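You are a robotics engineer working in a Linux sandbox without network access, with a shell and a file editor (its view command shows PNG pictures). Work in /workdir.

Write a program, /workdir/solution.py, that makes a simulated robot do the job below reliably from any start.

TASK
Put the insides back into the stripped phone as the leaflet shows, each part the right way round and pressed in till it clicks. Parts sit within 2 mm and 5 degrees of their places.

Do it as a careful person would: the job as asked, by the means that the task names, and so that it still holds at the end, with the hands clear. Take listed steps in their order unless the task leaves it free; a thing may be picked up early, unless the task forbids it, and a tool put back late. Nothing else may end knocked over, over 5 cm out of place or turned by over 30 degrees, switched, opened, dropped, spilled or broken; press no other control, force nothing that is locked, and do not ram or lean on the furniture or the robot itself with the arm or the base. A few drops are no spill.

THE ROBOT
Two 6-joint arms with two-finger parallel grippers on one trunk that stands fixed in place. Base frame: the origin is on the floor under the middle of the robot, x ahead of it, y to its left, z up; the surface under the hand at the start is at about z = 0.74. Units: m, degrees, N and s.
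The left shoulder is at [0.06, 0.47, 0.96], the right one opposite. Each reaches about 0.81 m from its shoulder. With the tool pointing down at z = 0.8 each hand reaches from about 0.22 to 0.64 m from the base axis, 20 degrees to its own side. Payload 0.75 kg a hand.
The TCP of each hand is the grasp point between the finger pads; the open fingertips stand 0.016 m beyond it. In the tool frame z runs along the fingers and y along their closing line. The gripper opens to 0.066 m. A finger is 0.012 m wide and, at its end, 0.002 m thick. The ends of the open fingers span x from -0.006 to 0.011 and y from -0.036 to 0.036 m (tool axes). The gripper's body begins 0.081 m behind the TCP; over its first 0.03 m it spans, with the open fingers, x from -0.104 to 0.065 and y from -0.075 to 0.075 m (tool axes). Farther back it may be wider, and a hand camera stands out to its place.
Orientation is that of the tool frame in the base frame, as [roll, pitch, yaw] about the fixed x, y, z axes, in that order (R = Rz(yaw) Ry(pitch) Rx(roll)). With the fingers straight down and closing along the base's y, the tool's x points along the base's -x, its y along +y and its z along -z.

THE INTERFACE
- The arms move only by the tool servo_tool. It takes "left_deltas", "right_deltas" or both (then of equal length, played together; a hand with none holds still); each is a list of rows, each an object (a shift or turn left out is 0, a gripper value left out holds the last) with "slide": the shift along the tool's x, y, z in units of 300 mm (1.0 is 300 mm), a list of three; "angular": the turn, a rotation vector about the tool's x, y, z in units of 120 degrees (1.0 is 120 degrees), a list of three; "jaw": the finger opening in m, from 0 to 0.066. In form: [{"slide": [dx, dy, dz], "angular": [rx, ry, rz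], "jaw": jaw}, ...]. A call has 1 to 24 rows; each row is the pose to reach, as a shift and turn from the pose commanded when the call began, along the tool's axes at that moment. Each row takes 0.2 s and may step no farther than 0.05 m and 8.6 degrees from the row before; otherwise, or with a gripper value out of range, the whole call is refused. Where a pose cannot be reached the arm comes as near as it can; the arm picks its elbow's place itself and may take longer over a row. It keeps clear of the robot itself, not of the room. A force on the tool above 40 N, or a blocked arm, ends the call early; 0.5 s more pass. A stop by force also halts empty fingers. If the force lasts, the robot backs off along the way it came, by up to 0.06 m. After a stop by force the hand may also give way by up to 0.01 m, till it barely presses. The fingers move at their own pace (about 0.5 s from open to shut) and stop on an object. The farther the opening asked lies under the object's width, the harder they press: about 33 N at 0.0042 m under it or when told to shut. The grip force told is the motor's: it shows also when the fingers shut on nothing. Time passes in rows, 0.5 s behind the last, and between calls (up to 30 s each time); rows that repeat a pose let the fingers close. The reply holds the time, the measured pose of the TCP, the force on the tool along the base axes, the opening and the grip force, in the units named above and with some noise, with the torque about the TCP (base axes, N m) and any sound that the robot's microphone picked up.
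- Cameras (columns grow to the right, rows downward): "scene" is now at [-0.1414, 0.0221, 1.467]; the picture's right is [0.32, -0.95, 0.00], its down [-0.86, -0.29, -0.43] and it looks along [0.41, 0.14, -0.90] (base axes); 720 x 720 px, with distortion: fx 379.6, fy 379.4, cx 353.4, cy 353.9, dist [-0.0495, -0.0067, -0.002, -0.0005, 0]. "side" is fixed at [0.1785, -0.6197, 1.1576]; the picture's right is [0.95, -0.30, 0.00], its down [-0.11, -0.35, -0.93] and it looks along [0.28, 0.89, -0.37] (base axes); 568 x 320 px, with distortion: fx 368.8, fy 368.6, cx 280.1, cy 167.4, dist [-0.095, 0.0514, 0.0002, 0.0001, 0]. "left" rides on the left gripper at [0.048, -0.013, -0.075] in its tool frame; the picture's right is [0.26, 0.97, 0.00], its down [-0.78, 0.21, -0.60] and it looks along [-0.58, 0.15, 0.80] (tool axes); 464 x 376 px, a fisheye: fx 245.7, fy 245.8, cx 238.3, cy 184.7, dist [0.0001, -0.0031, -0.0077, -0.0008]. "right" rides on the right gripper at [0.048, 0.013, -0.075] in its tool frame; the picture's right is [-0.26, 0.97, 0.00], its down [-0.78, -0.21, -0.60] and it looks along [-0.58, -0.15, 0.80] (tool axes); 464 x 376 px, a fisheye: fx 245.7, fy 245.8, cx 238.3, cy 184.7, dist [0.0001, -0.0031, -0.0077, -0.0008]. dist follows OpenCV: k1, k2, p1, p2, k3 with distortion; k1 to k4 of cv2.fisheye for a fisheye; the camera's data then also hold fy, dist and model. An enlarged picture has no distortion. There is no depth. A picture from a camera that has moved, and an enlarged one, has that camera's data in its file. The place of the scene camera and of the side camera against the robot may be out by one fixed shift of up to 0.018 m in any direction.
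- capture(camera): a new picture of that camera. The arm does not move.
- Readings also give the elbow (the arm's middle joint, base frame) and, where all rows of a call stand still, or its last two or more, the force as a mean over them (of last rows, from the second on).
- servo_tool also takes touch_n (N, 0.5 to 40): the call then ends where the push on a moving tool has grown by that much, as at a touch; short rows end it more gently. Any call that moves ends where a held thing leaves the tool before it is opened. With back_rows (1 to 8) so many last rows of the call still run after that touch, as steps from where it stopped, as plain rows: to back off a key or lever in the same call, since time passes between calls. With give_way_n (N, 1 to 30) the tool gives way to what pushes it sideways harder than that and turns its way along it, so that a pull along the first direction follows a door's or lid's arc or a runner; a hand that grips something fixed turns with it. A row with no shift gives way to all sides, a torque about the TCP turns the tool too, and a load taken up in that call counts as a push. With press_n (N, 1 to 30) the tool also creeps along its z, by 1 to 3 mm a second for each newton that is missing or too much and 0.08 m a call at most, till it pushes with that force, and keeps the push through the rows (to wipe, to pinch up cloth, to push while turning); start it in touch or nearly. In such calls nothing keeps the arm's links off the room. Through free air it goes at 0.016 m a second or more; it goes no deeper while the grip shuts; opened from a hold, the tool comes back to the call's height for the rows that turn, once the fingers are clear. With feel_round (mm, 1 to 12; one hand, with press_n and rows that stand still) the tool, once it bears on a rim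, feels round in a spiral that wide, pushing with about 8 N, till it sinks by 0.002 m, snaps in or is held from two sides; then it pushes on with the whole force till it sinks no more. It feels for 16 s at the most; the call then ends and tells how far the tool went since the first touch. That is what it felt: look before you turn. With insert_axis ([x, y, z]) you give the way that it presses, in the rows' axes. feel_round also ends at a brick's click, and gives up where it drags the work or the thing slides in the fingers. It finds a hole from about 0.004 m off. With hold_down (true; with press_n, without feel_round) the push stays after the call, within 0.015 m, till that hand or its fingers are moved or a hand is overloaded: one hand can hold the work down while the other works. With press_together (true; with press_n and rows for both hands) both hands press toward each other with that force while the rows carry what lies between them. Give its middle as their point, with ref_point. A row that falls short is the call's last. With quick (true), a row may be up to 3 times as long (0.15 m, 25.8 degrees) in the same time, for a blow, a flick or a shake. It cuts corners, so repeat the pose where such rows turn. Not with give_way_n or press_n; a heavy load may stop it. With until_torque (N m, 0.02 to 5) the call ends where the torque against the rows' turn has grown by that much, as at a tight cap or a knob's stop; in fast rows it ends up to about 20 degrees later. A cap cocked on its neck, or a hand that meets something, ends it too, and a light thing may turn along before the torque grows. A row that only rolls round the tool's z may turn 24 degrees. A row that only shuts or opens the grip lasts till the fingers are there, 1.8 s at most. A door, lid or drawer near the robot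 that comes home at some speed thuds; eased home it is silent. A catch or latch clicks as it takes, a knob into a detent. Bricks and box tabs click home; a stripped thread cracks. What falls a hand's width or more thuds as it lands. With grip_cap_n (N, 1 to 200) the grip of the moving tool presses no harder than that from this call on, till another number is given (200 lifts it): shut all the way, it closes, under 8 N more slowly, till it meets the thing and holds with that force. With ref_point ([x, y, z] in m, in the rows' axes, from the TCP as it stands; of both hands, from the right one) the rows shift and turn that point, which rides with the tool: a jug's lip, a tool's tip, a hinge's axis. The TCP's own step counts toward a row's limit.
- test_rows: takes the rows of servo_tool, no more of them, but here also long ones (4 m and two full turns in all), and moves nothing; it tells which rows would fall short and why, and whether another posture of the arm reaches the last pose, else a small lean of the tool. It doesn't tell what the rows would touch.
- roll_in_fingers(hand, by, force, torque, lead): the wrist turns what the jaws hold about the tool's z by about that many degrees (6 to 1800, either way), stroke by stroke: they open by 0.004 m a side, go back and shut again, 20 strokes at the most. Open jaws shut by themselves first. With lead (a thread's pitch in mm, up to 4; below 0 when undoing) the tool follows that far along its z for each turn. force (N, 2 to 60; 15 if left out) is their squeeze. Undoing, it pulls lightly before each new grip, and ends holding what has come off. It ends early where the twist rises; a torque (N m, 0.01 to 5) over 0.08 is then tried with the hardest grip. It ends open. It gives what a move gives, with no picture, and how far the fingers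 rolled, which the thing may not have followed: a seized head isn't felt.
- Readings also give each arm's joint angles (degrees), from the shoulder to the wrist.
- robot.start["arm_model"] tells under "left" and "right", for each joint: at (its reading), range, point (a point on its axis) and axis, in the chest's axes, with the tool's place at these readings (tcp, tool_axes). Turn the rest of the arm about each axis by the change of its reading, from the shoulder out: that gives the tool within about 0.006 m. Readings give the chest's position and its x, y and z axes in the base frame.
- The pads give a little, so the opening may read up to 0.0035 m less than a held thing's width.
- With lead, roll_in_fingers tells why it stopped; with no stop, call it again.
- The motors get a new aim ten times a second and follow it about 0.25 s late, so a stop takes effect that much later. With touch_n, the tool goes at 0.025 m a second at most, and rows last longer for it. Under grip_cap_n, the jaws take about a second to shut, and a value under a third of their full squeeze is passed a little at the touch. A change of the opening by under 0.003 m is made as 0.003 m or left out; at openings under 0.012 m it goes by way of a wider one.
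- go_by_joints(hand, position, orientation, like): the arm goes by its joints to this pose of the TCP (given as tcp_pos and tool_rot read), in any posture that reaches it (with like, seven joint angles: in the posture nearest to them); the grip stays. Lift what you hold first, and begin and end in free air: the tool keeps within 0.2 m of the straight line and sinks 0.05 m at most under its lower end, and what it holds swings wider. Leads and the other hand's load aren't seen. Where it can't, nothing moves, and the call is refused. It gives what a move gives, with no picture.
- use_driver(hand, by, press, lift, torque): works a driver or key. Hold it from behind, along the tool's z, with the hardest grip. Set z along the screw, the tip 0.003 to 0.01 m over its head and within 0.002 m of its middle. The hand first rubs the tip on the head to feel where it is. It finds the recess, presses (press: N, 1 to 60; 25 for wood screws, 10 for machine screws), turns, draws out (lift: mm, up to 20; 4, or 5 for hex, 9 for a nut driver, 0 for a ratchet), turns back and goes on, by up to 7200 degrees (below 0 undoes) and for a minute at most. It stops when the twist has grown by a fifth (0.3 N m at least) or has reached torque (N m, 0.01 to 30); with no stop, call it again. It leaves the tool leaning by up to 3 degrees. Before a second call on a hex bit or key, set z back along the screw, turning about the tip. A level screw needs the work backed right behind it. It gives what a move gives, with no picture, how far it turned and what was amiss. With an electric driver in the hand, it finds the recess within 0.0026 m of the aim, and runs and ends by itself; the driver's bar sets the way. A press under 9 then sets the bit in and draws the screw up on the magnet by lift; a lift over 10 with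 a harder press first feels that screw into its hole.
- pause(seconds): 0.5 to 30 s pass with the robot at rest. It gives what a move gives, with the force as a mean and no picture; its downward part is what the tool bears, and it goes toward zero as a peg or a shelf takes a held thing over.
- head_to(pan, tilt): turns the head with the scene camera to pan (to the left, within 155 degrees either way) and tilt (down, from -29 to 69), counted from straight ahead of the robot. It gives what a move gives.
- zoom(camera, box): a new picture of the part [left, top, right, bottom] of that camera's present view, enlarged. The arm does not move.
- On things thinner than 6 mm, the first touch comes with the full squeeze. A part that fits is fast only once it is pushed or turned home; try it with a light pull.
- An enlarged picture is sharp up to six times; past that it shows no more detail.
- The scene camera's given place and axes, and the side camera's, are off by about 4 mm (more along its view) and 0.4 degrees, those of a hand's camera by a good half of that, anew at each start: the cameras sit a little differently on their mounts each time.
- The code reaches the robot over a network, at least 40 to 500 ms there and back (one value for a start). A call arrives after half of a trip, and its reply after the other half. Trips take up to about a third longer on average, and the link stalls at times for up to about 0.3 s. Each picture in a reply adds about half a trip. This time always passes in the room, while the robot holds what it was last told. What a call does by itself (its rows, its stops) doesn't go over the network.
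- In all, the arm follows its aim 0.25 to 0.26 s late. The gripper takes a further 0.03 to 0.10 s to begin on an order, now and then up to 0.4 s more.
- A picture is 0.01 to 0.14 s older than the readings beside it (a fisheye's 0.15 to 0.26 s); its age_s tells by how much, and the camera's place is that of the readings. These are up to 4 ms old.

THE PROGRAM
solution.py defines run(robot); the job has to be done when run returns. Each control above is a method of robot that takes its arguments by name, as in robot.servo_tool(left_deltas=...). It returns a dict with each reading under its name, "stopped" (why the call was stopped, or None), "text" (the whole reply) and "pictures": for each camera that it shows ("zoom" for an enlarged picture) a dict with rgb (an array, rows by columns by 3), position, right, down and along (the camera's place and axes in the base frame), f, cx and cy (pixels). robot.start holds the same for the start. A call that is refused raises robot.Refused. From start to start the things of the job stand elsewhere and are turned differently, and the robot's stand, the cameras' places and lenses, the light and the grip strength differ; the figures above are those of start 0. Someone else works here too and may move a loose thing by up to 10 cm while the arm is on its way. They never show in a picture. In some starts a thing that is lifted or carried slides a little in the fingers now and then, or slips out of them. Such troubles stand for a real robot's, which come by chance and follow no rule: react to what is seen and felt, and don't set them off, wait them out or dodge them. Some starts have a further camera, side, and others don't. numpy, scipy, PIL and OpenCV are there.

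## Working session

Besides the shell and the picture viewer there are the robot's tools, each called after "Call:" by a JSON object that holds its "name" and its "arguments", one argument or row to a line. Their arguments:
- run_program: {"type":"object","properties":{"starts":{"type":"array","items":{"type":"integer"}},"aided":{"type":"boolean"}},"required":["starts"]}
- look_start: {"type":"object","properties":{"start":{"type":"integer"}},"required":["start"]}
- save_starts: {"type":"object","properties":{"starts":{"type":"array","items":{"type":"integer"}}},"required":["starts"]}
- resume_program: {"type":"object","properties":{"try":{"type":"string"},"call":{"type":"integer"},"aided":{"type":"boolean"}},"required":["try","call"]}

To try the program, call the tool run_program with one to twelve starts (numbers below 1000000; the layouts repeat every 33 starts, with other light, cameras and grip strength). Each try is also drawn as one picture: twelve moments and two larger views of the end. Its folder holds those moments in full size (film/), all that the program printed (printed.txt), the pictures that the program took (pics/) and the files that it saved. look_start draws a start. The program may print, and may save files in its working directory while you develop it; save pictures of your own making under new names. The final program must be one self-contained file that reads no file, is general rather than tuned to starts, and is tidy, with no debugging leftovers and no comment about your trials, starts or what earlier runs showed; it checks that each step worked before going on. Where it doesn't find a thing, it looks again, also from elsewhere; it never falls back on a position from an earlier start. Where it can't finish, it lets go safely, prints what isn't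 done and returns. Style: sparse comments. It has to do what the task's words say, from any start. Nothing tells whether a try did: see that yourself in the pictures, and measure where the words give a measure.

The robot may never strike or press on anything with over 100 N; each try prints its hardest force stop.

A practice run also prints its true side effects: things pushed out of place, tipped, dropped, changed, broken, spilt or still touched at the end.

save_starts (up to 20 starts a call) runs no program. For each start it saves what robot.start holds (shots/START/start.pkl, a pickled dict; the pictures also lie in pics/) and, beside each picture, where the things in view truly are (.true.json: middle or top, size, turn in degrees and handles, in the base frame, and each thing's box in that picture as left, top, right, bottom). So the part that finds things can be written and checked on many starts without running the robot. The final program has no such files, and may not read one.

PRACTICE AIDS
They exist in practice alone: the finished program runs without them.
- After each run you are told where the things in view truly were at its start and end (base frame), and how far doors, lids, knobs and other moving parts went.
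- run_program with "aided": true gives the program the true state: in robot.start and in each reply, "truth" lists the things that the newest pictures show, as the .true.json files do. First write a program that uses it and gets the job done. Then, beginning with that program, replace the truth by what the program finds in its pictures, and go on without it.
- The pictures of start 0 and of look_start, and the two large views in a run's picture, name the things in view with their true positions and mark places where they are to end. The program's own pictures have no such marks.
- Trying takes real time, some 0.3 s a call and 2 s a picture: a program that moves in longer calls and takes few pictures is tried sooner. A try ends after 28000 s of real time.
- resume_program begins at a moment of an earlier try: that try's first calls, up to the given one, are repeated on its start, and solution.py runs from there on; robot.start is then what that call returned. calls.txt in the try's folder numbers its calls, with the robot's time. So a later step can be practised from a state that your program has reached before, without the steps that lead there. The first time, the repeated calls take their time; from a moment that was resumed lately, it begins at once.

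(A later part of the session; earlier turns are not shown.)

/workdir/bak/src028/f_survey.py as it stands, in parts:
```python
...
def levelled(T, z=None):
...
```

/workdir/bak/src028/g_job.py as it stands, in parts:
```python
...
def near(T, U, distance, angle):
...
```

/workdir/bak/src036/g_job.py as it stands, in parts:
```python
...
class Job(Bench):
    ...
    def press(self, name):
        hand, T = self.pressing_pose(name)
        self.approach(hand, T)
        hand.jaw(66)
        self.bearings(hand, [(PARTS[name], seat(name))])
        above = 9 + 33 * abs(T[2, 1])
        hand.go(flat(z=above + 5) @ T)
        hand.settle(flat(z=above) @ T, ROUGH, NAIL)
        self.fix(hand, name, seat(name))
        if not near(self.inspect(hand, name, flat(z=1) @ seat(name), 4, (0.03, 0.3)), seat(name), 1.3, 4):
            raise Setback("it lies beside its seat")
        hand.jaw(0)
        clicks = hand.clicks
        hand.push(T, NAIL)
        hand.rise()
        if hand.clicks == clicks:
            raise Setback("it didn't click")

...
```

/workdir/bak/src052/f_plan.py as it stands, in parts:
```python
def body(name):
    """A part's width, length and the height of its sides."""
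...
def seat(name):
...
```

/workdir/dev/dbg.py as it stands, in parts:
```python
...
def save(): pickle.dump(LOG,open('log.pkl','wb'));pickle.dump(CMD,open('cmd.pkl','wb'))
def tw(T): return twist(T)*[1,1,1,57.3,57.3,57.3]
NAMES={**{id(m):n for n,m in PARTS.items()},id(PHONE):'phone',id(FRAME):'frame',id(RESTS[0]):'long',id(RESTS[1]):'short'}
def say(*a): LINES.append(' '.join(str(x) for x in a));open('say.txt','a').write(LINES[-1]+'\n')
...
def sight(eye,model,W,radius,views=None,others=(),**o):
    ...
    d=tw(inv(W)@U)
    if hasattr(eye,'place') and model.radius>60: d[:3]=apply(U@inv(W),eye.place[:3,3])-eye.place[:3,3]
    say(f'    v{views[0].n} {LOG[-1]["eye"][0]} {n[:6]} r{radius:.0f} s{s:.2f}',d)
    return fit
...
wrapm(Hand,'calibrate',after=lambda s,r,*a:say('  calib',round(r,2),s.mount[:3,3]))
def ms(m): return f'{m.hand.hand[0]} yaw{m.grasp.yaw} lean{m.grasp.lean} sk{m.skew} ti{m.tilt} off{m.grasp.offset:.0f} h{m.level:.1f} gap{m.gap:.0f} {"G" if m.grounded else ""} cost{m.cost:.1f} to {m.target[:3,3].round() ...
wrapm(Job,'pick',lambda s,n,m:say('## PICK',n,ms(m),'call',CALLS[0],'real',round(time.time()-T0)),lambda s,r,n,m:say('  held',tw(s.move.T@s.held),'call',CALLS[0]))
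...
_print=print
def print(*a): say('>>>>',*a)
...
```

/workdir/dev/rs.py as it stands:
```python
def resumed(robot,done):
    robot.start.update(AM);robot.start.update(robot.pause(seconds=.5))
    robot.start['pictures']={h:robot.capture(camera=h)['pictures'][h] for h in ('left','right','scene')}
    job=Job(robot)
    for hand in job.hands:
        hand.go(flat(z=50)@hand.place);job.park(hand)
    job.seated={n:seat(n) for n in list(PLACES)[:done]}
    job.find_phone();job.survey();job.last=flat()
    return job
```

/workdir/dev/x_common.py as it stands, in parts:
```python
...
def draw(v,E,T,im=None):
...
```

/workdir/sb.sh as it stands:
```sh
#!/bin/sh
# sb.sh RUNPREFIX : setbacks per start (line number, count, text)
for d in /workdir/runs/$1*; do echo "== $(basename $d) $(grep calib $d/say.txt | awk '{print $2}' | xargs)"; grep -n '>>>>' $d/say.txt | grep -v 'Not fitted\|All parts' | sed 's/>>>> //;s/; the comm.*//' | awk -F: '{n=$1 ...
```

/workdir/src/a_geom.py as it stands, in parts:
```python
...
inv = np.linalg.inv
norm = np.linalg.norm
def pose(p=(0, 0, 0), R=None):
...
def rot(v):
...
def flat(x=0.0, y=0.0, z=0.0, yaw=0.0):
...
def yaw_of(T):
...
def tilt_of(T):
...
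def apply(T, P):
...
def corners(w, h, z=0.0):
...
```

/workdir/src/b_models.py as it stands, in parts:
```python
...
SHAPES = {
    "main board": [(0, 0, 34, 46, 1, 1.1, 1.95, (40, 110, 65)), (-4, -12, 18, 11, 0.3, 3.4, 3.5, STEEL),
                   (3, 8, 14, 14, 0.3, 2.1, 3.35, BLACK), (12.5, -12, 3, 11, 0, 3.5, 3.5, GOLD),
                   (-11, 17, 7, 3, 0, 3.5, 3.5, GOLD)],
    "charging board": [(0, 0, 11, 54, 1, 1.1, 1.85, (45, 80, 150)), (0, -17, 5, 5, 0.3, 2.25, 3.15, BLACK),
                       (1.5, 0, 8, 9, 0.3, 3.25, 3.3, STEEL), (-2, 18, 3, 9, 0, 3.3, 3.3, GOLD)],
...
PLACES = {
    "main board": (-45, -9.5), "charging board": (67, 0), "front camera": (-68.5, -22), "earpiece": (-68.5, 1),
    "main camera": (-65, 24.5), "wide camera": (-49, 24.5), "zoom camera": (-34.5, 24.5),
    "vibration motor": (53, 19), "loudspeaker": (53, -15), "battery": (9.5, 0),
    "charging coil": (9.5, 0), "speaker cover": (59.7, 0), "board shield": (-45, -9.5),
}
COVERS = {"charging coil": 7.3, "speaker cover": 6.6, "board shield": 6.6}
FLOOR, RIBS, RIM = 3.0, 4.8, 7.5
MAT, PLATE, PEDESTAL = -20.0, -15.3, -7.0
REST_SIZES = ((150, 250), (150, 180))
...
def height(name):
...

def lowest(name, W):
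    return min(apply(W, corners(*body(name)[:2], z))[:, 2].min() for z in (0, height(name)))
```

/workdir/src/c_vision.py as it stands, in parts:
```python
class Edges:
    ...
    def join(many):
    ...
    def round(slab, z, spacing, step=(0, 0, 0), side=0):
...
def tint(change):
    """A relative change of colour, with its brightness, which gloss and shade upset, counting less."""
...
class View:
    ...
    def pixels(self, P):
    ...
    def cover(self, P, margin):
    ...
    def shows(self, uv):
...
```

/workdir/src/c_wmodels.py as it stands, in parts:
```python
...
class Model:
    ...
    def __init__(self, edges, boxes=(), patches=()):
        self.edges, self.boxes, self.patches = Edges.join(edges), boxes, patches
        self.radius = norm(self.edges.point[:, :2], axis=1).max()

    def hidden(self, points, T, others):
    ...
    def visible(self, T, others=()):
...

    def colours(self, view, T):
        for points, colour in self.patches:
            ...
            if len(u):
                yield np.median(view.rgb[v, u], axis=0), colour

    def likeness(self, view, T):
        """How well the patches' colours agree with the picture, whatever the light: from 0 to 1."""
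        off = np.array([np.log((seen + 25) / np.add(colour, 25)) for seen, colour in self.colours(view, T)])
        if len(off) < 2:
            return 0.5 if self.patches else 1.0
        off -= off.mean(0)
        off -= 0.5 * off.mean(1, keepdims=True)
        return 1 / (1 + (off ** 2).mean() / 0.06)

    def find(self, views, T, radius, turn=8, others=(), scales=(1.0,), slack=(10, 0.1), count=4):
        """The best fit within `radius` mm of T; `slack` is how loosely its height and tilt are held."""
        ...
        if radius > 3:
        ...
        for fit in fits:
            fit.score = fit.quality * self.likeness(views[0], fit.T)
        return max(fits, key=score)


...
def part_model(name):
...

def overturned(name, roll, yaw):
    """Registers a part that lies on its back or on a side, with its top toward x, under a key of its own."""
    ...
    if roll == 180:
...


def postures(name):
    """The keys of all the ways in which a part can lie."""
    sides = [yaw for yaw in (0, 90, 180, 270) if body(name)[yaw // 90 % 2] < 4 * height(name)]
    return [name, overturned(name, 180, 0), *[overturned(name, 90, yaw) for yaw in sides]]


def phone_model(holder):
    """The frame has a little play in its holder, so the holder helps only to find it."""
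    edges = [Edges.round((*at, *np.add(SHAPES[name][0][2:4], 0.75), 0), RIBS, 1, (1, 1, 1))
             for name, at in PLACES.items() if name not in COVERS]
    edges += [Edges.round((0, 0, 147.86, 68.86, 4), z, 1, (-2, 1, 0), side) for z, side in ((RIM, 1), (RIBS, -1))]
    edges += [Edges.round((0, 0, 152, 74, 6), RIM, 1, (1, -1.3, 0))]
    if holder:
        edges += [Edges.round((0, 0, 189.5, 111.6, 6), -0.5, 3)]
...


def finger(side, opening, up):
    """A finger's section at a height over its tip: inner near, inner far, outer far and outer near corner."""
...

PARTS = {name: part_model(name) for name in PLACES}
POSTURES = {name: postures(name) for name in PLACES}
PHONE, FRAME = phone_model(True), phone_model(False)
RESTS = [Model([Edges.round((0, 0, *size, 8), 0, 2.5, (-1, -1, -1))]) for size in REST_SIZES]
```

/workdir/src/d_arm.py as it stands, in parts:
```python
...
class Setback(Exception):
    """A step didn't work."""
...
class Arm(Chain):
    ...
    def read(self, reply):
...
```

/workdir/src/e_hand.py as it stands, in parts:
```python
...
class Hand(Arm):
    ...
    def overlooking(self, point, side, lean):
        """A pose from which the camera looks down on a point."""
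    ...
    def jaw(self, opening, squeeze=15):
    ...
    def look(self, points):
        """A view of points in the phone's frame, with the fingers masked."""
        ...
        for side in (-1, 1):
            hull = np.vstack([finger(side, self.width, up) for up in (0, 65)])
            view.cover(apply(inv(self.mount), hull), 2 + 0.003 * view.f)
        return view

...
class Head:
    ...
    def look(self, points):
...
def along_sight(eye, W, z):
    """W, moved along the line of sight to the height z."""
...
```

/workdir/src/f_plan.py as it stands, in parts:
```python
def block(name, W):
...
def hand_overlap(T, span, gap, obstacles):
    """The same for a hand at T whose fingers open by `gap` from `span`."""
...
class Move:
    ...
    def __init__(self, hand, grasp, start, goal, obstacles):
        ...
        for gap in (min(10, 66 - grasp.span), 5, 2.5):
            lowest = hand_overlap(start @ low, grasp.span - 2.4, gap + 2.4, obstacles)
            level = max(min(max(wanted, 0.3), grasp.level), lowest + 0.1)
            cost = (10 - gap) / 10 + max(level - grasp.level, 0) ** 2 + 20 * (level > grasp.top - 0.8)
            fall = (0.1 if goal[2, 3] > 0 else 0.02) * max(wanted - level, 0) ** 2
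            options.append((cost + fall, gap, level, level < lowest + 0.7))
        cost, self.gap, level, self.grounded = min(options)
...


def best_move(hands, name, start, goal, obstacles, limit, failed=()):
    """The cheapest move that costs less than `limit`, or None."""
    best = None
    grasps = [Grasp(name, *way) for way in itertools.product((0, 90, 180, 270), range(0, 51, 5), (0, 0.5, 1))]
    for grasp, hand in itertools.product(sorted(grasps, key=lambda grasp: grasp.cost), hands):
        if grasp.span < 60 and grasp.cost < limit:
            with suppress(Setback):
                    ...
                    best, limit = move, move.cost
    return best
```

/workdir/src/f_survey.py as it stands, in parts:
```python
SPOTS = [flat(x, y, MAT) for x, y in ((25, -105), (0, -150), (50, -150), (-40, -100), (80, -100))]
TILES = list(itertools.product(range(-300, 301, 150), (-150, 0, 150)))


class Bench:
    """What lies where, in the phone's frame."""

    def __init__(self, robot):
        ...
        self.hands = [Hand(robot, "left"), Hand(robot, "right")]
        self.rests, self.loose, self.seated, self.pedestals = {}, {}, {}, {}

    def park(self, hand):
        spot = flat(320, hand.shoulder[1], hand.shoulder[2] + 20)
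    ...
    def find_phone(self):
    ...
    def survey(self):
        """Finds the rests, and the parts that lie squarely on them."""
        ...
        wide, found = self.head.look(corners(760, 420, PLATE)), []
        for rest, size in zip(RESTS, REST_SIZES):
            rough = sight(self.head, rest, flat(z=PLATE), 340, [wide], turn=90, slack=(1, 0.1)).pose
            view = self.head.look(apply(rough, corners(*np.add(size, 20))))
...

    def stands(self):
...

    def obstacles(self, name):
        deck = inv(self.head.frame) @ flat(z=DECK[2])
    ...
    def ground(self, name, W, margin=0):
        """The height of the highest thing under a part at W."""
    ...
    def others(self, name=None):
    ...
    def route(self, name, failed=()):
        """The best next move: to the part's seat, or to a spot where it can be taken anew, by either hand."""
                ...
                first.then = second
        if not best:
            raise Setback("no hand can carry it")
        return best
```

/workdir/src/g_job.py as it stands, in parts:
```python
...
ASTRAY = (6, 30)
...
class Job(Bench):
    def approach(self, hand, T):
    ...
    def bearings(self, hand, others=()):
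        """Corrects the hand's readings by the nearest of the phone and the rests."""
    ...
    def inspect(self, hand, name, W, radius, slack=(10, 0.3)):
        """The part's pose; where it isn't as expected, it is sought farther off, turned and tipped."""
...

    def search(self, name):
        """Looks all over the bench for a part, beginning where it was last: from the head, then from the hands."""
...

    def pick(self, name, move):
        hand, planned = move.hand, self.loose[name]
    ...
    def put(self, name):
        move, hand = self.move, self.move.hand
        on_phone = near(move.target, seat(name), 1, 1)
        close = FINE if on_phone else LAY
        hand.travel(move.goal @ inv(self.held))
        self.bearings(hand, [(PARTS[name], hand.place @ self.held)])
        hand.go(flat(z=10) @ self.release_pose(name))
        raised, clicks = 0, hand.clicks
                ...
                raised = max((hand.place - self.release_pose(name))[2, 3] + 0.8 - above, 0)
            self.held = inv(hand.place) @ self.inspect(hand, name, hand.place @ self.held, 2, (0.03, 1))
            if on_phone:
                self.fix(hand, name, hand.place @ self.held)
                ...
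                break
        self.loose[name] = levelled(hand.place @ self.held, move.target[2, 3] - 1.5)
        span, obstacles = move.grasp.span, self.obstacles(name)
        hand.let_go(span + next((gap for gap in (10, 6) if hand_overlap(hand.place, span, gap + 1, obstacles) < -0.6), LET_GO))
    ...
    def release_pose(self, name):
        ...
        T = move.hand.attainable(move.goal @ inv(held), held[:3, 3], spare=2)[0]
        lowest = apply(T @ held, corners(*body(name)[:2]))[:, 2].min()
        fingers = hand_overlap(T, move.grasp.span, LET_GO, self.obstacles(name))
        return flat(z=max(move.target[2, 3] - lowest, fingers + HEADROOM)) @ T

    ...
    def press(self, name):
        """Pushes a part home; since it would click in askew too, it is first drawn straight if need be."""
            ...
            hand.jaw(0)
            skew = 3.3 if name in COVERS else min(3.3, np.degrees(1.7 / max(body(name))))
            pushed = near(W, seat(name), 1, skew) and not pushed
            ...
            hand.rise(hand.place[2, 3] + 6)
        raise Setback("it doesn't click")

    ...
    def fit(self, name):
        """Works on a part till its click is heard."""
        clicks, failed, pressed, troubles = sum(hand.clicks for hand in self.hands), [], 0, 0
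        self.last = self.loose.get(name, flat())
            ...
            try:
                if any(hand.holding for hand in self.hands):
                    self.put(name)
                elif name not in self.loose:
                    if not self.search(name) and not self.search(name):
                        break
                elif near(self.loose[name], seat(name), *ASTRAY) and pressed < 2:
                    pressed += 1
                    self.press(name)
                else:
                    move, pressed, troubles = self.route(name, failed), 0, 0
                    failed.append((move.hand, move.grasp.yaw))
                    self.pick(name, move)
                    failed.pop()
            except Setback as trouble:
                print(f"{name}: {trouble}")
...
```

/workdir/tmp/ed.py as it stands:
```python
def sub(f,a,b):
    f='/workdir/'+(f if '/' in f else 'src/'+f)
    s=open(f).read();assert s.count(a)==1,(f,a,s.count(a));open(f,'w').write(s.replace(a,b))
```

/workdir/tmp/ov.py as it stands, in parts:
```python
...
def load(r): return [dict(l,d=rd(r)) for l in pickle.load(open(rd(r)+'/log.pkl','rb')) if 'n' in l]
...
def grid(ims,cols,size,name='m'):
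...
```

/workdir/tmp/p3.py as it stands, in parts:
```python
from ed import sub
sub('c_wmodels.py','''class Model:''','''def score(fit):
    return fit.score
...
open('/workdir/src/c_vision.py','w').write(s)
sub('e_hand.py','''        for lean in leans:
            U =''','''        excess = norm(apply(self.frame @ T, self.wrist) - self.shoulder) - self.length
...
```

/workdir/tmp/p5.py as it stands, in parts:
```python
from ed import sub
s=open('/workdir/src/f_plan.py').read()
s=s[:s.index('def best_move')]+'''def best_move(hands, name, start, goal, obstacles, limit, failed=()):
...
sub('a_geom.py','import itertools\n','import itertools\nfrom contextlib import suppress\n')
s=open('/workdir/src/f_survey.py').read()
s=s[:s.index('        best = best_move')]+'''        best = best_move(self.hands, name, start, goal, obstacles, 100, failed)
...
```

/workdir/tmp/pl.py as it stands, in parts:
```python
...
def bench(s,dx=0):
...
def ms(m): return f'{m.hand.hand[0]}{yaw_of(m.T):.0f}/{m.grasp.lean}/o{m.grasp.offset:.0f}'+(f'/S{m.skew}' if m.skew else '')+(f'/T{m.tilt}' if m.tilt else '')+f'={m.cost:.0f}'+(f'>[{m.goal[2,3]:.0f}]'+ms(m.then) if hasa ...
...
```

```bash
cd /workdir/tmp && grep -n "class Model" ../src/*.py; python3 - <<'E'
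from ed import sub
sub('c_wmodels.py','''        self.radius = norm(self.edges.point[:, :2], axis=1).max()
''','''        self.radius, self.plain = norm(self.edges.point[:, :2], axis=1).max(), False
''')
sub('c_wmodels.py','''        if len(off) < 2:
            return 0.5 if self.patches else 1.0
        off -= off.mean(0)
''','''        if len(off) < 2 - self.plain:
            return 0.5 if self.patches else 1.0
        off -= off.mean(0) * (0.5 if self.plain else 1)
''')
sub('f_plan.py','''            lowest = hand_overlap(start @ low, grasp.span - 2.4, gap + 2.4, obstacles)
            level = max(min(max(wanted, 0.3), grasp.level), lowest + 0.1)''','''            least = hand_overlap(start @ low, grasp.span - 2.4, gap + 2.4, obstacles)
            level = max(min(max(wanted, 0.3), grasp.level), least + 0.1)''')
sub('f_plan.py','level < lowest + 0.7','level < least + 0.7')
sub('f_plan.py','limit, failed=()):','limit, failed=(), yaws=(0, 90, 180, 270)):')
sub('f_plan.py','itertools.product((0, 90, 180, 270), range','itertools.product(yaws, range')
sub('f_plan.py','if grasp.span < 60 and','if 8 < grasp.span < 60 and')
sub('f_plan.py','fall = (0.1 if goal[2, 3] > 0 else 0.02)','fall = (0.1 if lowest(grasp.name, goal) > 0 else 0.02)')
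sub('f_survey.py','''        if not best:
            raise Setback("no hand can carry it")
        return best
''','''        return best

    def righting(self, key, failed=()):
        """The best move that rolls an overturned part toward its feet, or else takes it to where there is room."""
        start, obstacles, best, cost = self.loose[key], self.obstacles(key), None, 100
        ways = [(0, 70, 0), (0, 50, 1)]
        if key[1] == 180:
            ways = [(side, 105, 0) for side in (0, 90, 180, 270)] + [(side, 82, 1) for *_, side in POSTURES[key[0]][2:]]
        ways += [(side, 0, 7) for side in (0, 90, 180, 270)]
        spots = [spot for spot in SPOTS if self.ground(key, spot, 15) < MAT + 0.5]
        for (side, roll, toll), spot, yaw in itertools.product(ways, spots, range(0, 360, 45)):
            if cost - toll > 3.5 and (roll or not near(spot, start, 20, 360)):
                goal = spot @ flat(yaw=yaw) @ pose(R=rot((0, -np.radians(roll), 0))) @ flat(yaw=-side)
                goal = flat(z=MAT + 1.5 - lowest(key, goal)) @ goal
                move = best_move(self.hands, key, start, goal, obstacles, cost - toll, failed, [side])
                if move:
                    best, cost = move, move.cost + toll
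        return best
''')
sub('g_job.py','''        lowest = apply(T @ held, corners(*body(name)[:2]))[:, 2].min()
''','')
sub('g_job.py','move.target[2, 3] - lowest, fingers','lowest(name, move.target) - lowest(name, T @ held), fingers')
E
cat > fl.py <<'E'
from pl import *
s=int(sys.argv[1])
for n in PLACES:
    o=''
    for key in POSTURES[n][1:3]:
      for W in (flat(25,-125,MAT,30),flat(5,0,FLOOR+1,10)):
        B=bench(s);del B.loose[n];B.loose[key]=W;t=time.time();m=B.righting(key)
        o+=f' | {key[1]}:'+(ms(m)+f' r{tilt_of(m.target):.0f} h{m.level:.1f} fall{hand_overlap(m.goal@m.T,m.grasp.span,3,B.obstacles(key))+1.3:.0f}' if m else 'NONE')+f' {time.time()-t:.0f}s'
    print(n[:8],len(POSTURES[n]),o)
E
python3 fl.py 12
```

```text
../src/c_wmodels.py:5:class Model:
main boa 2  | 180:r-90/30/o17=4 r105 h0.1 fall6 12s | 180:l-90/30/o17=5 r105 h0.9 fall6 8s
charging 4  | 180:l90/30/o21=3 r105 h0.1 fall-2 4s | 180:l-90/25/o21=4 r105 h0.9 fall6 8s | 90:l0/15/o0=0 r70 h8.2 fall5 0s | 90:l0/0/o0=1 r50 h3.2 fall1 2s
front ca 6  | 180:l90/25/o2=1 r82 h2.4 fall4 18s | 180:l-90/45/o2=4 r105 h1.9 fall9 8s | 90:l0/15/o0=0 r70 h6.3 fall5 0s | 90:l0/5/o0/S6=3 r50 h6.3 fall8 2s
earpiece 4  | 180:l180/30/o0=2 r82 h1.8 fall2 18s | 180:l-90/45/o5=3 r105 h1.4 fall3 6s | 90:l0/15/o0=0 r70 h6.3 fall4 0s | 90:l0/5/o0/S6=3 r50 h6.3 fall8 2s
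main cam 6  | 180:l0/20/o2=2 r82 h4.5 fall12 15s | 180:l-90/45/o3=4 r105 h3.9 fall7 9s | 90:l0/10/o0=0 r70 h12.3 fall10 0s | 90:l0/5/o0/S6=3 r50 h11.0 fall4 2s
wide cam 6  | 180:l0/20/o0=3 r82 h4.0 fall14 15s | 180:l-90/45/o3=4 r105 h3.4 fall7 9s | 90:l0/15/o0=0 r70 h6.2 fall4 0s | 90:l0/5/o0/S6=3 r50 h10.3 fall5 2s
zoom cam 6  | 180:l90/25/o2=1 r82 h3.4 fall3 19s | 180:l-90/45/o3=4 r105 h3.4 fall7 9s | 90:l0/15/o0=0 r70 h6.2 fall4 0s | 90:l0/5/o0/S6=3 r50 h9.3 fall5 2s
vibratio 4  | 180:l-90/40/o6=4 r105 h0.5 fall10 14s | 180:l-90/45/o6=4 r105 h0.9 fall1 9s | 90:l0/15/o0=0 r70 h7.2 fall5 0s | 90:l0/5/o0/S6=3 r50 h10.3 fall6 2s
loudspea 4  | 180:l-90/40/o11=3 r105 h0.3 fall0 10s | 180:l-90/40/o11=4 r105 h0.9 fall0 9s | 90:l0/15/o0=0 r70 h7.3 fall5 0s | 90:l0/0/o0=1 r50 h2.4 fall1 2s
battery 2  | 180:l180/20/o26=3 r105 h1.1 fall1 3s | 180:l180/35/o0=4 r105 h1.1 fall3 3s
charging 2  | 180:r-90/30/o17=5 r105 h0.1 fall6 15s | 180:l180/30/o17=28 r105 h0.9 fall6 22s
speaker  2  | 180:r-90/25/o22=4 r105 h0.1 fall5 14s | 180:l-90/25/o22=27 r105 h0.9 fall5 22s
board sh 2  | 180:l-90/35/o16=5 r105 h0.1 fall-0 15s | 180:l-90/30/o16=28 r105 h0.9 fall8 23s
```

```bash
cd /workdir/tmp && python3 - <<'E'
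from ed import sub
sub('f_plan.py','fall = (0.1 if lowest(grasp.name, goal) > 0 else 0.02) * max(wanted - level, 0) ** 2',
 'fall = (0.1 if goal[2, 3] > 0 or goal[2, 2] < 0.9 else 0.02) * max(wanted - level * goal[2, 2], 0) ** 2')
sub('f_survey.py','''        ways = [(0, 70, 0), (0, 50, 1)]
        if key[1] == 180:
            ways = [(side, 105, 0) for side in (0, 90, 180, 270)] + [(side, 82, 1) for *_, side in POSTURES[key[0]][2:]]
        ways += [(side, 0, 7) for side in (0, 90, 180, 270)]
''','')
sub('f_survey.py','itertools.product(ways, spots','itertools.product(rolls(*key[:2]), spots')
sub('f_survey.py','''class Bench:''','''def rolls(name, roll):
    """Ways to get on with an overturned part: toward which side to roll it, how far, and at what cost."""
    sides, ways = (0, 90, 180, 270), [(0, 70, 0), (0, 50, 1)]
    if roll == 180:
        ways = [(side, 105, 0) for side in sides] + [(side, 82, 1) for *_, side in POSTURES[name][2:]]
    return ways + [(side, 0, 8) for side in sides]


class Bench:''')
s=open('../src/g_job.py').read()
a=s.index('    def search(self, name):');b=s.index('    def pick(self')
s=s[:a]+'''    def identify(self, eye, name, spot, radius, view):
        """The part's best match round a spot, in any posture, apart from what is known to be something else."""
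        known = [T for other, T in {**self.loose, **self.seated}.items() if other != name]
        fits = []
        for key in POSTURES[name]:
            fit = sight(eye, PARTS[key], flat(*spot), radius, [view], self.others(name), turn=180, slack=(10, 10), count=6,
                        scales=(1,) if eye is self.head else (0.93, 1, 1.07))
            fit.key = key
            if key != name:
                fit.score *= 0.8 * (not any(near(fit.pose, T, 4, 360) for T in self.stands().values()))
            if (key != name or fit.score < 0.55) and any(near(fit.pose, T, 6, 360) for T in known):
                fit.score = 0
            fits.append(fit)
            if fits[0].score > 0.55:
                break
        return max(fits, key=score)

    def suspects(self, name):
        """Spots worth a close look, each with a radius: what the head's camera suggests, then the whole bench."""
        last = np.r_[self.last[:2, 3], -10]
        tiles = [last] + sorted(TILES, key=lambda tile: norm(tile - last))
        for tile, view in [(tile, self.head.look(tile + corners(220, 220))) for tile in tiles]:
            fit = self.identify(self.head, name, tile, 85, view)
            if fit.score > 0.4:
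                yield np.r_[along_sight(self.head, fit.pose, -10)[:2, 3], -10], 25
        yield from ((tile, 85) for tile in tiles)

    def search(self, name):
        """Looks all over the bench for a part, beginning where it was last."""
        self.survey()
        if name in self.loose:
            return True
        fits = []
        for spot, radius in self.suspects(name):
            with suppress(Setback):
                hand = self.hands[int(spot[0] > 80)]
                self.approach(hand, flat(z=radius / 2) @ hand.overlooking(spot - (0, 0, 10), 60, 9))
                hand.jaw(66)
                self.bearings(hand)
                view = hand.look(spot + corners(*[1.5 * PARTS[name].radius + 2 * radius + 8] * 2))
                fits.append(self.identify(hand, name, spot, radius, view))
                if fits[-1].score > 0.5:
                    break
        best = max(fits, key=score, default=None)
        if best and best.score > 0.4:
            self.loose[best.key] = best.pose if tilt_of(best.pose) > 12 else levelled(best.pose)
            return True
        return False

'''+s[b:]
open('../src/g_job.py','w').write(s)
sub('f_survey.py','TILES = list(itertools.product(range(-300, 301, 150), (-150, 0, 150)))','TILES = np.array(list(itertools.product(range(-300, 301, 150), (-150, 0, 150), [-10])))')
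sub('g_job.py','''        on_phone = near(move.target, seat(name), 1, 1)
''','''        on_phone, rolled = name in PLACES and near(move.target, seat(name), 1, 1), tilt_of(move.target) > 1
''')
sub('g_job.py','''        self.bearings(hand, [(PARTS[name], hand.place @ self.held)])
''','''        if not rolled:
            self.bearings(hand, [(PARTS[name], hand.place @ self.held)])
''')
sub('g_job.py','''            self.held = inv(hand.place) @ self.inspect(hand, name, hand.place @ self.held, 2, (0.03, 1))
''','''            if not rolled:
                self.held = inv(hand.place) @ self.inspect(hand, name, hand.place @ self.held, 2, (0.03, 1))
''')
sub('g_job.py','''        self.loose[name] = levelled(hand.place @ self.held, move.target[2, 3] - 1.5)
''','''        self.loose[name] = self.last = levelled(hand.place @ self.held, move.target[2, 3] - 1.5)
        if rolled:
            del self.loose[name]
''')
sub('g_job.py','''            try:
                if any(hand.holding for hand in self.hands):
                    self.put(name)
                elif name not in self.loose:
                    if not self.search(name) and not self.search(name):
                        break
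                elif near(self.loose[name], seat(name), *ASTRAY) and pressed < 2:
                    pressed += 1
                    self.press(name)
                else:
                    move, pressed, troubles = self.route(name, failed), 0, 0
                    failed.append((move.hand, move.grasp.yaw))
                    self.pick(name, move)
''','''            key = next((key for key in POSTURES[name] if key in self.loose), None)
            try:
                if any(hand.holding for hand in self.hands):
                    self.put(self.move.grasp.name)
                elif not key:
                    searches += 1 if self.search(name) else 4
                    if searches > 7:
                        break
                elif key == name and near(self.loose[name], seat(name), *ASTRAY) and pressed < 2:
                    pressed += 1
                    self.press(name)
                else:
                    move, pressed, troubles = (self.route if key == name else self.righting)(key, failed), 0, 0
                    if not move:
                        del self.loose[key]
                        raise Setback("no hand can carry it")
                    failed.append((move.hand, move.grasp.yaw))
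                    self.pick(key, move)
''')
sub('g_job.py','clicks, failed, pressed, troubles = sum(hand.clicks for hand in self.hands), [], 0, 0','clicks, failed, pressed, troubles, searches = sum(hand.clicks for hand in self.hands), [], 0, 0, 0')
sub('g_job.py','skew = 3.3 if name in COVERS else min(3.3,','skew = 3.5 if name in COVERS else min(4.3,')
sub('g_job.py','''        raise Setback("it doesn't click")''','''        if hand.clicks == clicks:
            raise Setback("it doesn't click")''')
sub('dev/dbg.py',"NAMES={**{id(m):n for n,m in PARTS.items()}","def kn(n): return n if type(n)==str else f'{n[0][:2]}{n[1]//90}{n[2]//90}'\nNAMES={**{id(m):n for n,m in PARTS.items()}")
sub('dev/dbg.py',"{n[:6]} r{radius","{kn(n)[:6]} r{radius")
sub('dev/dbg.py',"to {m.target[:3,3].round()}'","to {m.target[:3,3].round()} roll{tilt_of(m.target):.0f}'")
E
cd ..; cat > dev/e21.py <<'E'
def run(robot):
    job=resumed(robot,2)
    job.pedestals['front camera']=(RESTS[0],inv(job.rests[RESTS[0]])@job.loose['earpiece']@flat(36))
    job.loose['front camera']=job.stands()['front camera']
    try: _print(job.fit('front camera'))
    finally: save()
E
./mk.sh dev/dbg.py dev/am.py dev/rs.py dev/e21.py
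```

```text
(no output)
```

Call:
{"name": "resume_program", "arguments": {
  "try": "052_start78",
  "call": 328
}}

```text
start 78: the program ran to its end; ended at 4384 s after 1292 calls; force stops 0; side effects: none; picture: runs/057_start78/film.png
truly, at the start (base frame, m): main board middle [0.394, 0.291, 0.765], turned -85.0 degrees; charging board middle [0.466, -0.045, 0.765], turned -92.0 degrees; earpiece middle [0.387, 0.376, 0.766], turned -85.0 degrees; front camera middle [0.39, 0.341, 0.766], turned -85.0 degrees; main camera middle [0.315, 0.275, 0.767], turned -85.0 degrees; wide camera middle [0.308, 0.365, 0.767], turned -85.0 degrees; zoom camera middle [0.312, 0.32, 0.767], turned 5.0 degrees; loudspeaker middle [0.385, -0.045, 0.765], turned -92.0 degrees; vibration motor middle [0.384, -0.09, 0.765], turned -2.0 degrees; phone battery middle [0.463, -0.119, 0.766], turned -92.0 degrees; board shield middle [0.474, 0.297, 0.764], turned -85.0 degrees; speaker cover middle [0.383, -0.134, 0.764], turned -92.0 degrees; charging coil middle [0.468, 0.367, 0.764], turned -85.0 degrees; stripped phone frame middle [0.432, 0.118, 0.774], turned -88.0 degrees; short parts rest middle [0.429, -0.092, 0.757], turned -92.0 degrees; long parts rest middle [0.391, 0.327, 0.757], turned -85.0 degrees
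truly, at the end (base frame, m): main board middle [0.422, 0.163, 0.775], turned -89.0 degrees; charging board middle [0.433, 0.052, 0.775], turned -89.0 degrees; earpiece middle [0.387, 0.377, 0.766], turned -83.0 degrees; front camera middle [0.39, 0.362, 0.76], turned -35.0 degrees; main camera middle [0.315, 0.275, 0.767], turned -85.0 degrees; wide camera middle [0.308, 0.365, 0.767], turned -85.0 degrees; zoom camera middle [0.312, 0.32, 0.767], turned 5.0 degrees; loudspeaker middle [0.385, -0.045, 0.765], turned -92.0 degrees; vibration motor middle [0.384, -0.09, 0.765], turned -2.0 degrees; phone battery middle [0.463, -0.119, 0.766], turned -92.0 degrees; board shield middle [0.474, 0.297, 0.764], turned -85.0 degrees; speaker cover middle [0.383, -0.134, 0.764], turned -92.0 degrees; charging coil middle [0.468, 0.367, 0.764], turned -85.0 degrees; short parts rest middle [0.429, -0.092, 0.757], turned -92.0 degrees; stripped phone frame middle [0.432, 0.118, 0.774], turned -89.0 degrees; leaflet middle [0.737, 0.176, 0.881], turned -89.0 degrees
False
```

```bash
cd /workdir && ./sb.sh 057; cat > tmp/idn.py <<'E'
from ov import *
L=load(sys.argv[1]);a,b=map(int,sys.argv[2:4]);th=float(sys.argv[4]) if len(sys.argv)>4 else 0
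import collections
G=collections.OrderedDict()
for l in L:
    if a<=l['n']<=b and l['radius'] in (25,85): G.setdefault(l['n'],[]).append(l)
for n,g in G.items():
    m=max(g,key=lambda l:l['score'])
    if m['score']>th: print(n,g[0]['eye'][0],str(g[0]['name'])[:5],g[0]['radius'],' '.join('%.0f'%(100*l['score']) for l in g),m['U'][:3,3].round(),round(yaw_of(m['U'])),round(tilt_of(m['U'])))
E
cd tmp; python3 idn.py 057 0 75
```

```text
== 057_start78 0.87 0.88
47 x1  front camera  it isn't where it was
294 x7  front camera  no hand can carry it
23 h front 85 26 37 33 38 38 34 [-244.  -36.  -16.] -135 2
24 h front 85 15 42 32 29 32 28 [-69. -21.  -0.] 180 11
25 h front 85 24 38 32 34 39 28 [-243.  -37.  -15.] -135 2
26 h front 85 26 33 18 33 18 35 [-196. -117.  -17.] -176 3
27 h front 85 31 47 40 27 39 29 [-253. -118.  -20.] -88 8
28 h front 85 43 56 29 35 29 36 [-110.  215.  -17.] -175 3
40 l front 25 12 39 27 31 27 32 [-73. 207. -25.] -53 4
29 h front 85 28 52 39 28 35 30 [-235.  173.   -2.] -167 4
42 l front 25 11 29 25 23 24 22 [-253.  200.   -5.] -23 11
30 h front 85 27 40 26 19 27 19 [-52.  49.  -4.] -85 13
31 h front 85 10 25 16 13 16 13 [ -81. -225.   12.] -90 2
32 h front 85 49 48 28 37 29 37 [ 31. 210. -21.] 4 1
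44 l front 25 22 36 23 21 23 21 [ 40. 213.  -5.] -39 2
33 h front 85 19 30 25 27 24 25 [209.   9. -11.] 176 10
34 h front 85 9 23 19 33 18 33 [161. -65. -13.] 87 6
35 h front 85 20 62 29 26 29 26 [143. 217. -13.] 0 3
56 r front 25 14 61 24 30 24 35 [139. 220.  -5.] 179 14
36 h front 85 12 38 15 40 15 41 [242.  10.  -4.] 87 4
37 h front 85 13 40 14 12 14 11 [257. -76.  -4.] -4 13
38 h front 85 8 24 7 20 8 19 [319.  91.  -4.] 0 17
58 l front 85 31 46 34 33 44 35 [-259.  -35.  -10.] 5 7
60 l front 85 15 52 25 21 25 21 [-92.  14.  19.] 0 31
62 l front 85 33 50 32 40 38 27 [-262.  -41.   -4.] 1 17
64 l front 85 32 36 19 36 19 37 [-189. -115.  -37.] -175 27
66 l front 85 35 44 28 29 20 31 [-219. -122.  -55.] 76 22
68 l front 85 21 52 24 21 23 21 [-81. 219. -17.] -44 16
70 l front 85 13 35 18 31 18 31 [-247.  193.  -19.] -33 19
72 l front 85 28 61 28 22 29 21 [ 38. -34.  24.] -92 23
74 l front 85 13 31 16 12 15 13 [ -24. -223.   -5.] -89 31
```

```bash
cd /workdir/tmp && cat > t1.py <<'E'
from ov import *
L=load('057');ims=[]
for n in (23,58):
    l=[l for l in L if l['n']==n][0];v=view(l);back=inv(l['cam'])
    for key in POSTURES['front camera'][2::2]:
        f=PARTS[key].find([v],back@flat(-244,-36,-15.3,-135),6,turn=(0,180),slack=(3,3))
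        U=l['cam']@f.T;print(key,round(f.quality,2),round(f.score,2),U[:3,3].round(1),round(yaw_of(U)),[(s.astype(int).tolist(),c) for s,c in PARTS[key].colours(v,f.T)])
    im=draw(v,PARTS[key].visible(f.T),f.T,6);c=(v.pixels(apply(f.T,(0,0,4)))*6).astype(int)
    ims.append(im[c[1]-250:c[1]+250,c[0]-250:c[0]+250])
grid(ims,2,500)
E
python3 t1.py
```

```text
('front camera', 90, 0) 0.85 0.33 [-243.9  -36.5  -16.3] -135 [([130, 39, 25], (170, 50, 40)), ([125, 66, 45], (170, 50, 40)), ([59, 52, 43], (55, 55, 110)), ([54, 45, 37], (200, 160, 50))]
('front camera', 90, 180) 0.85 0.39 [-243.7  -36.7  -16.2] -136 [([130, 38, 25], (170, 50, 40)), ([124, 66, 46], (170, 50, 40)), ([100, 90, 76], (55, 55, 110)), ([113, 88, 66], (200, 160, 50))]
('front camera', 90, 0) 0.87 0.34 [-244.   -35.7  -17.5] -137 [([123, 48, 35], (170, 50, 40)), ([105, 57, 40], (170, 50, 40)), ([92, 85, 71], (55, 55, 110)), ([64, 45, 37], (200, 160, 50))]
('front camera', 90, 180) 0.87 0.4 [-244.   -35.7  -17.5] -137 [([123, 48, 35], (170, 50, 40)), ([112, 72, 53], (170, 50, 40)), ([87, 82, 70], (55, 55, 110)), ([120, 99, 78], (200, 160, 50))]
```

View /workdir/tmp/m.png

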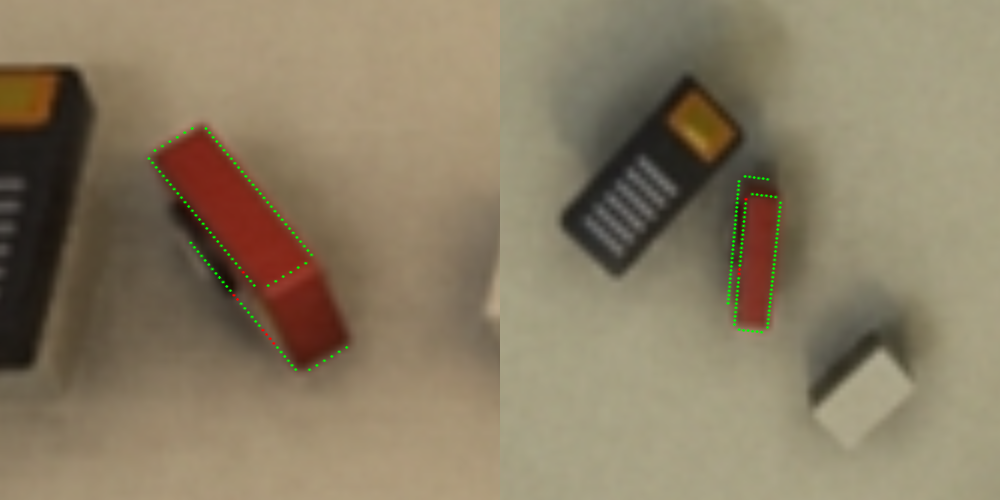

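```bash
cd /workdir/tmp && python3 - <<'E'
from ed import sub
s=open('../src/c_wmodels.py').read()
a=s.index('def overturned(');b=s.index('def phone_model')
s=s[:a]+'''def postures(name):
    """Keys for the ways in which a part can lie; on its back, a side or an end it is modelled as a plain block."""
    _, _, w, h, r, foot, top, colour = SHAPES[name][0]
    slabs = {(name, "back"): (w, h, r, height(name) - top, height(name) - foot)}
    for face, length, tall in (("side", h, w), ("end", w, h)):
        if tall < 4 * height(name):
            slabs[name, face] = (top - foot + 0.5, length, 0.4, 0.25, tall - 0.25)
    for key, slab in slabs.items():
        SHAPES[key] = [(0, 0, *slab, colour)]
    return [name, *slabs]


'''+s[b:]
open('../src/c_wmodels.py','w').write(s)
sub('c_wmodels.py','''PARTS = {name: part_model(name) for name in PLACES}
POSTURES = {name: postures(name) for name in PLACES}
''','''POSTURES = {name: postures(name) for name in PLACES}
PARTS = {name: part_model(name) for name in SHAPES}
''')
sub('c_wmodels.py','''        self.radius, self.plain = norm(self.edges.point[:, :2], axis=1).max(), False
''','''        self.radius, self.plain = norm(self.edges.point[:, :2], axis=1).max(), len(patches) == 1
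''')
sub('c_wmodels.py','''                yield np.median(view.rgb[v, u], axis=0), colour
''','''                yield np.log((view.rgb[v, u] + 25.0) / np.add(colour, 25))
''')
sub('c_wmodels.py','''    def colours(self, view, T):''','''    def discolourings(self, view, T):''')
sub('c_wmodels.py','''        off = np.array([np.log((seen + 25) / np.add(colour, 25)) for seen, colour in self.colours(view, T)])
        if len(off) < 2 - self.plain:
            return 0.5 if self.patches else 1.0
        off -= off.mean(0) * (0.5 if self.plain else 1)
''','''        seen = list(self.discolourings(view, T))
        if seen and self.plain:
            return np.mean(1 / (1 + (norm(tint(seen[0]), axis=1) / 0.5) ** 4))
        if len(seen) < 2:
            return 0.5 if self.patches else 1.0
        off = np.array([np.median(patch, axis=0) for patch in seen])
        off -= off.mean(0)
''')
sub('c_wmodels.py','fit.score = fit.quality * self','fit.score = fit.quality ** (1 + self.plain) * self')
sub('f_survey.py','''def rolls(name, roll):''','''def rolls(name, face):''')
sub('f_survey.py','''    if roll == 180:
        ways = [(side, 105, 0) for side in sides] + [(side, 82, 1) for *_, side in POSTURES[name][2:]]''','''    if face == "back":
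        ways = [(side, 105, 0) for side in sides] + [(side, 82, 1) for side in (0, 180) if (name, "side") in SHAPES]''')
sub('f_survey.py','rolls(*key[:2])','rolls(*key)')
sub('f_survey.py','''self.pedestals = {}, {}, {}, {}
''','''self.pedestals = {}, {}, {}, {}
        self.overviews = []
''')
sub('f_survey.py','''        for rest, size in zip(RESTS, REST_SIZES):
            rough''','''        self.overviews[1:] = [wide]
        for rest, size in zip(RESTS, REST_SIZES):
            rough''')
sub('f_survey.py','''    def obstacles(self, name):''','''    def changes(self):
        """The last overview, in which only what has changed since the first one shows; emptied pedestals don't."""
        first, view = self.overviews[0], self.overviews[-1]
        change = np.log((view.image + 25) / (first.image + 25))
        change = norm(change - np.median(change, axis=(0, 1)), axis=2) > 0.2
        view.free = cv2.morphologyEx(change.astype(np.uint8), cv2.MORPH_OPEN, np.ones((3, 3)))
        self.blot(view, self.stands())
        return view

    def blot(self, view, parts):
        for name, W in parts.items():
            view.cover(apply(inv(self.head.camera) @ W, hull(name)), 2)

    def obstacles(self, name):''')
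sub('b_models.py','''def lowest(name, W):
    return min(apply(W, corners(*body(name)[:2], z))[:, 2].min() for z in (0, height(name)))
''','''def hull(name):
    return np.vstack([corners(*body(name)[:2], z) for z in (0, height(name))])


def lowest(name, W):
    return apply(W, hull(name))[:, 2].min()
''')
sub('e_hand.py','''            hull = np.vstack([finger(side, self.width, up) for up in (0, 65)])
            view.cover(apply(inv(self.mount), hull),''','''            outline = np.vstack([finger(side, self.width, up) for up in (0, 65)])
            view.cover(apply(inv(self.mount), outline),''')
s=open('../src/g_job.py').read()
a=s.index('    def identify(self');b=s.index('    def pick(self')
s=s[:a]+'''    def suspects(self):
        """Spots to search, each with a radius: where the part was last, where something has changed, everywhere."""
        last, view = np.r_[self.last[:2, 3], -10], self.changes()
        self.blot(view, self.seated)
        rays = [pose(((uv - view.centre) / view.f).tolist() + [1]) for uv in cv2.connectedComponentsWithStats(view.free)[3][1:]]
        blobs = [along_sight(self.head, self.head.camera @ ray, -10)[:3, 3] for ray in rays]
        blobs, tiles = (sorted(spots, key=lambda spot: norm(spot - last)) for spots in (blobs, TILES))
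        return [(last, 35)] + [(blob, 25) for blob in blobs[:8]] + [(tile, 85) for tile in tiles]

    def identify(self, hand, name, spot, radius):
        """The part's best match round a spot, in any posture, apart from what is known to be something else."""
        self.approach(hand, flat(z=max(radius - 45, 0)) @ hand.overlooking(spot - (0, 0, 10), 60, 9))
        hand.jaw(66)
        self.bearings(hand)
        view, fits = hand.look(spot + corners(*[1.5 * PARTS[name].radius + 2 * radius + 8] * 2)), []
        for key in POSTURES[name]:
            fit = sight(hand, PARTS[key], flat(*spot), radius, [view], self.others(), turn=180, slack=(10, 10), count=6,
                        scales=(0.93, 1, 1.08))
            fit.key, changes = key, self.changes()
            if key != name:
                inner = apply(inv(self.head.camera) @ fit.pose, hull(key) * (0.5, 0.5, 1))
                fit.score *= changes.shows(changes.pixels(inner)).mean() > 0.2
            known = any(near(fit.pose, T, 6, 360) for T in {**self.loose, **self.seated}.values())
            fit.score *= not known or key == name and fit.score > 0.55
            if key == name and fit.score > 0.5:
                return fit
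            fits.append(fit)
        return max(fits, key=score)

    def faced(self, hand, key, W):
        """The pose of a part that stands on edge, turned so that the part's top faces along x."""
        scores = []
        for yaw in (0, 180):
            face, best = W @ flat(yaw=yaw) @ pose((-body(key)[0] / 2, 0, height(key) / 2), rot((0, np.pi / 2, 0))), 0.4
            with suppress(Setback):
                self.approach(hand, levelled(W) @ flat(yaw=yaw + 180) @ flat(-70))
                self.bearings(hand)
                best = sight(hand, PARTS[key[0]], face, 6, turn=(0, 90, 180, 270), slack=(3, 5)).score
            scores.append(best)
        return W @ flat(yaw=180 * np.argmax(scores))

    def search(self, name):
        self.survey()
        best = None
        for spot, radius in self.suspects():
            if name in self.loose or best and best.score > 0.5:
                break
            with suppress(Setback):
                hand = self.hands[int(spot[0] > 80)]
                fit = self.identify(hand, name, spot, radius)
                if fit.score > (best.score if best else 0.4):
                    best, finder = fit, hand
        if best:
            W = best.pose if tilt_of(best.pose) > 12 else levelled(best.pose)
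            self.loose[best.key] = self.faced(finder, best.key, W) if best.key in POSTURES[name][2:] else W
        return name in self.loose or best is not None

'''+s[b:]
open('../src/g_job.py','w').write(s)
sub('dev/dbg.py',"f'{n[0][:2]}{n[1]//90}{n[2]//90}'","f'{n[0][:2]}-{n[1]}'")
sub('dev/rs.py','job.find_phone();job.survey();','job.find_phone();job.survey();job.seated=job.seated;')
E
cd ..; cat > dev/e21.py <<'E'
def run(robot):
    job=resumed(robot,2)
    job.pedestals['front camera']=(RESTS[0],inv(job.rests[RESTS[0]])@job.loose['earpiece']@flat(36))
    job.loose['front camera']=job.stands()['front camera']
    v=job.overviews[0];u=v.pixels(apply(inv(job.head.camera),(-244,-36,-12))).astype(int)
    v.image[u[1]-10:u[1]+10,u[0]-8:u[0]+8]=np.median(v.image[u[1]-30:u[1]+30,u[0]-30:u[0]+30],axis=(0,1))
    try: _print(job.fit('front camera'))
    finally: save()
E
./mk.sh dev/dbg.py dev/am.py dev/rs.py dev/e21.py; cd tmp; cat > t1.py <<'E'
from ov import *
import time
L=load('057')
for n in (40,56,58,60,62,64,68,72):
    l=[l for l in L if l['n']==n][0];v=view(l);back=inv(l['cam']);o='';t=time.time()
    for key in POSTURES['front camera'][1:]:
        f=PARTS[key].find([v],back@l['W'],l['radius'],**l['o'])
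        U=l['cam']@f.T;o+=f' | {key[1]} q{f.quality:.2f} s{f.score:.2f} {U[:3,3].round()}'
    print(n,o,round(time.time()-t))
E
python3 t1.py
```

```text
40  | back q0.71 s0.10 [-73. 207. -25.] | side q0.64 s0.17 [-81. 202. -28.] | end q0.65 s0.06 [-83. 206. -16.] 3
56  | back q0.86 s0.28 [139. 220.  -5.] | side q0.77 s0.05 [146. 231.  -7.] | end q0.81 s0.07 [140. 194.   9.] 3
58  | back q0.90 s0.19 [-259.  -35.  -10.] | side q0.89 s0.76 [-243.  -36.  -22.] | end q0.78 s0.58 [-249.  -33.   -1.] 4
60  | back q0.82 s0.20 [-92.  14.  19.] | side q0.60 s0.13 [-80.  12. -23.] | end q0.54 s0.09 [-69. -42. -10.] 4
62  | back q0.86 s0.28 [-265.  -29.    7.] | side q0.87 s0.67 [-238.  -37.  -25.] | end q0.76 s0.53 [-256.  -32.  -10.] 10
64  | back q0.79 s0.11 [-201. -113.   11.] | side q0.56 s0.03 [-129. -214.    8.] | end q0.81 s0.27 [-189. -115.  -37.] 10
68  | back q0.88 s0.25 [-81. 219. -17.] | side q0.45 s0.06 [-192.  226.  -26.] | end q0.52 s0.09 [-195.  218.    4.] 4
72  | back q0.83 s0.34 [ 38. -34.  24.] | side q0.85 s0.11 [54.  3. -3.] | end q0.64 s0.16 [-56.   2. -46.] 9
```

```bash
cd /workdir/tmp; python3 -c "
from lib import *
print([len(m.patches) for m in PARTS.values()])"
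```

```text
[5, 4, 2, 3, 4, 4, 4, 2, 2, 2, 2, 2, 4, 1, 1, 0, 1, 1, 1, 1, 1, 1, 1, 1, 1, 1, 1, 1, 1, 1, 1, 1, 1, 1, 1, 1, 1, 1]
```

Call:
{"name": "resume_program", "arguments": {
  "try": "052_start78",
  "call": 328
}}

```text
start 78: the program ran to its end; ended at 849 s after 275 calls; force stops 0; side effects: none; picture: runs/058_start78/film.png
truly, at the start (base frame, m): main board middle [0.394, 0.291, 0.765], turned -85.0 degrees; charging board middle [0.466, -0.045, 0.765], turned -92.0 degrees; earpiece middle [0.387, 0.376, 0.766], turned -85.0 degrees; front camera middle [0.39, 0.341, 0.766], turned -85.0 degrees; main camera middle [0.315, 0.275, 0.767], turned -85.0 degrees; wide camera middle [0.308, 0.365, 0.767], turned -85.0 degrees; zoom camera middle [0.312, 0.32, 0.767], turned 5.0 degrees; loudspeaker middle [0.385, -0.045, 0.765], turned -92.0 degrees; vibration motor middle [0.384, -0.09, 0.765], turned -2.0 degrees; phone battery middle [0.463, -0.119, 0.766], turned -92.0 degrees; board shield middle [0.474, 0.297, 0.764], turned -85.0 degrees; speaker cover middle [0.383, -0.134, 0.764], turned -92.0 degrees; charging coil middle [0.468, 0.367, 0.764], turned -85.0 degrees; stripped phone frame middle [0.432, 0.118, 0.774], turned -88.0 degrees; short parts rest middle [0.429, -0.092, 0.757], turned -92.0 degrees; long parts rest middle [0.391, 0.327, 0.757], turned -85.0 degrees
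truly, at the end (base frame, m): main board middle [0.422, 0.163, 0.775], turned -89.0 degrees; charging board middle [0.433, 0.052, 0.775], turned -89.0 degrees; earpiece middle [0.386, 0.39, 0.758], turned 93.0 degrees; front camera middle [0.409, 0.187, 0.776], turned -89.0 degrees; main camera middle [0.315, 0.275, 0.767], turned -85.0 degrees; wide camera middle [0.308, 0.365, 0.767], turned -85.0 degrees; zoom camera middle [0.312, 0.32, 0.767], turned 5.0 degrees; loudspeaker middle [0.385, -0.045, 0.765], turned -92.0 degrees; vibration motor middle [0.384, -0.09, 0.765], turned -2.0 degrees; phone battery middle [0.463, -0.119, 0.766], turned -92.0 degrees; board shield middle [0.474, 0.297, 0.764], turned -85.0 degrees; speaker cover middle [0.383, -0.134, 0.764], turned -92.0 degrees; charging coil middle [0.468, 0.367, 0.764], turned -85.0 degrees; stripped phone frame middle [0.432, 0.119, 0.774], turned -89.0 degrees; long parts rest middle [0.391, 0.327, 0.757], turned -85.0 degrees; yellow lead middle [0.318, -0.46, 0.753]
True
```

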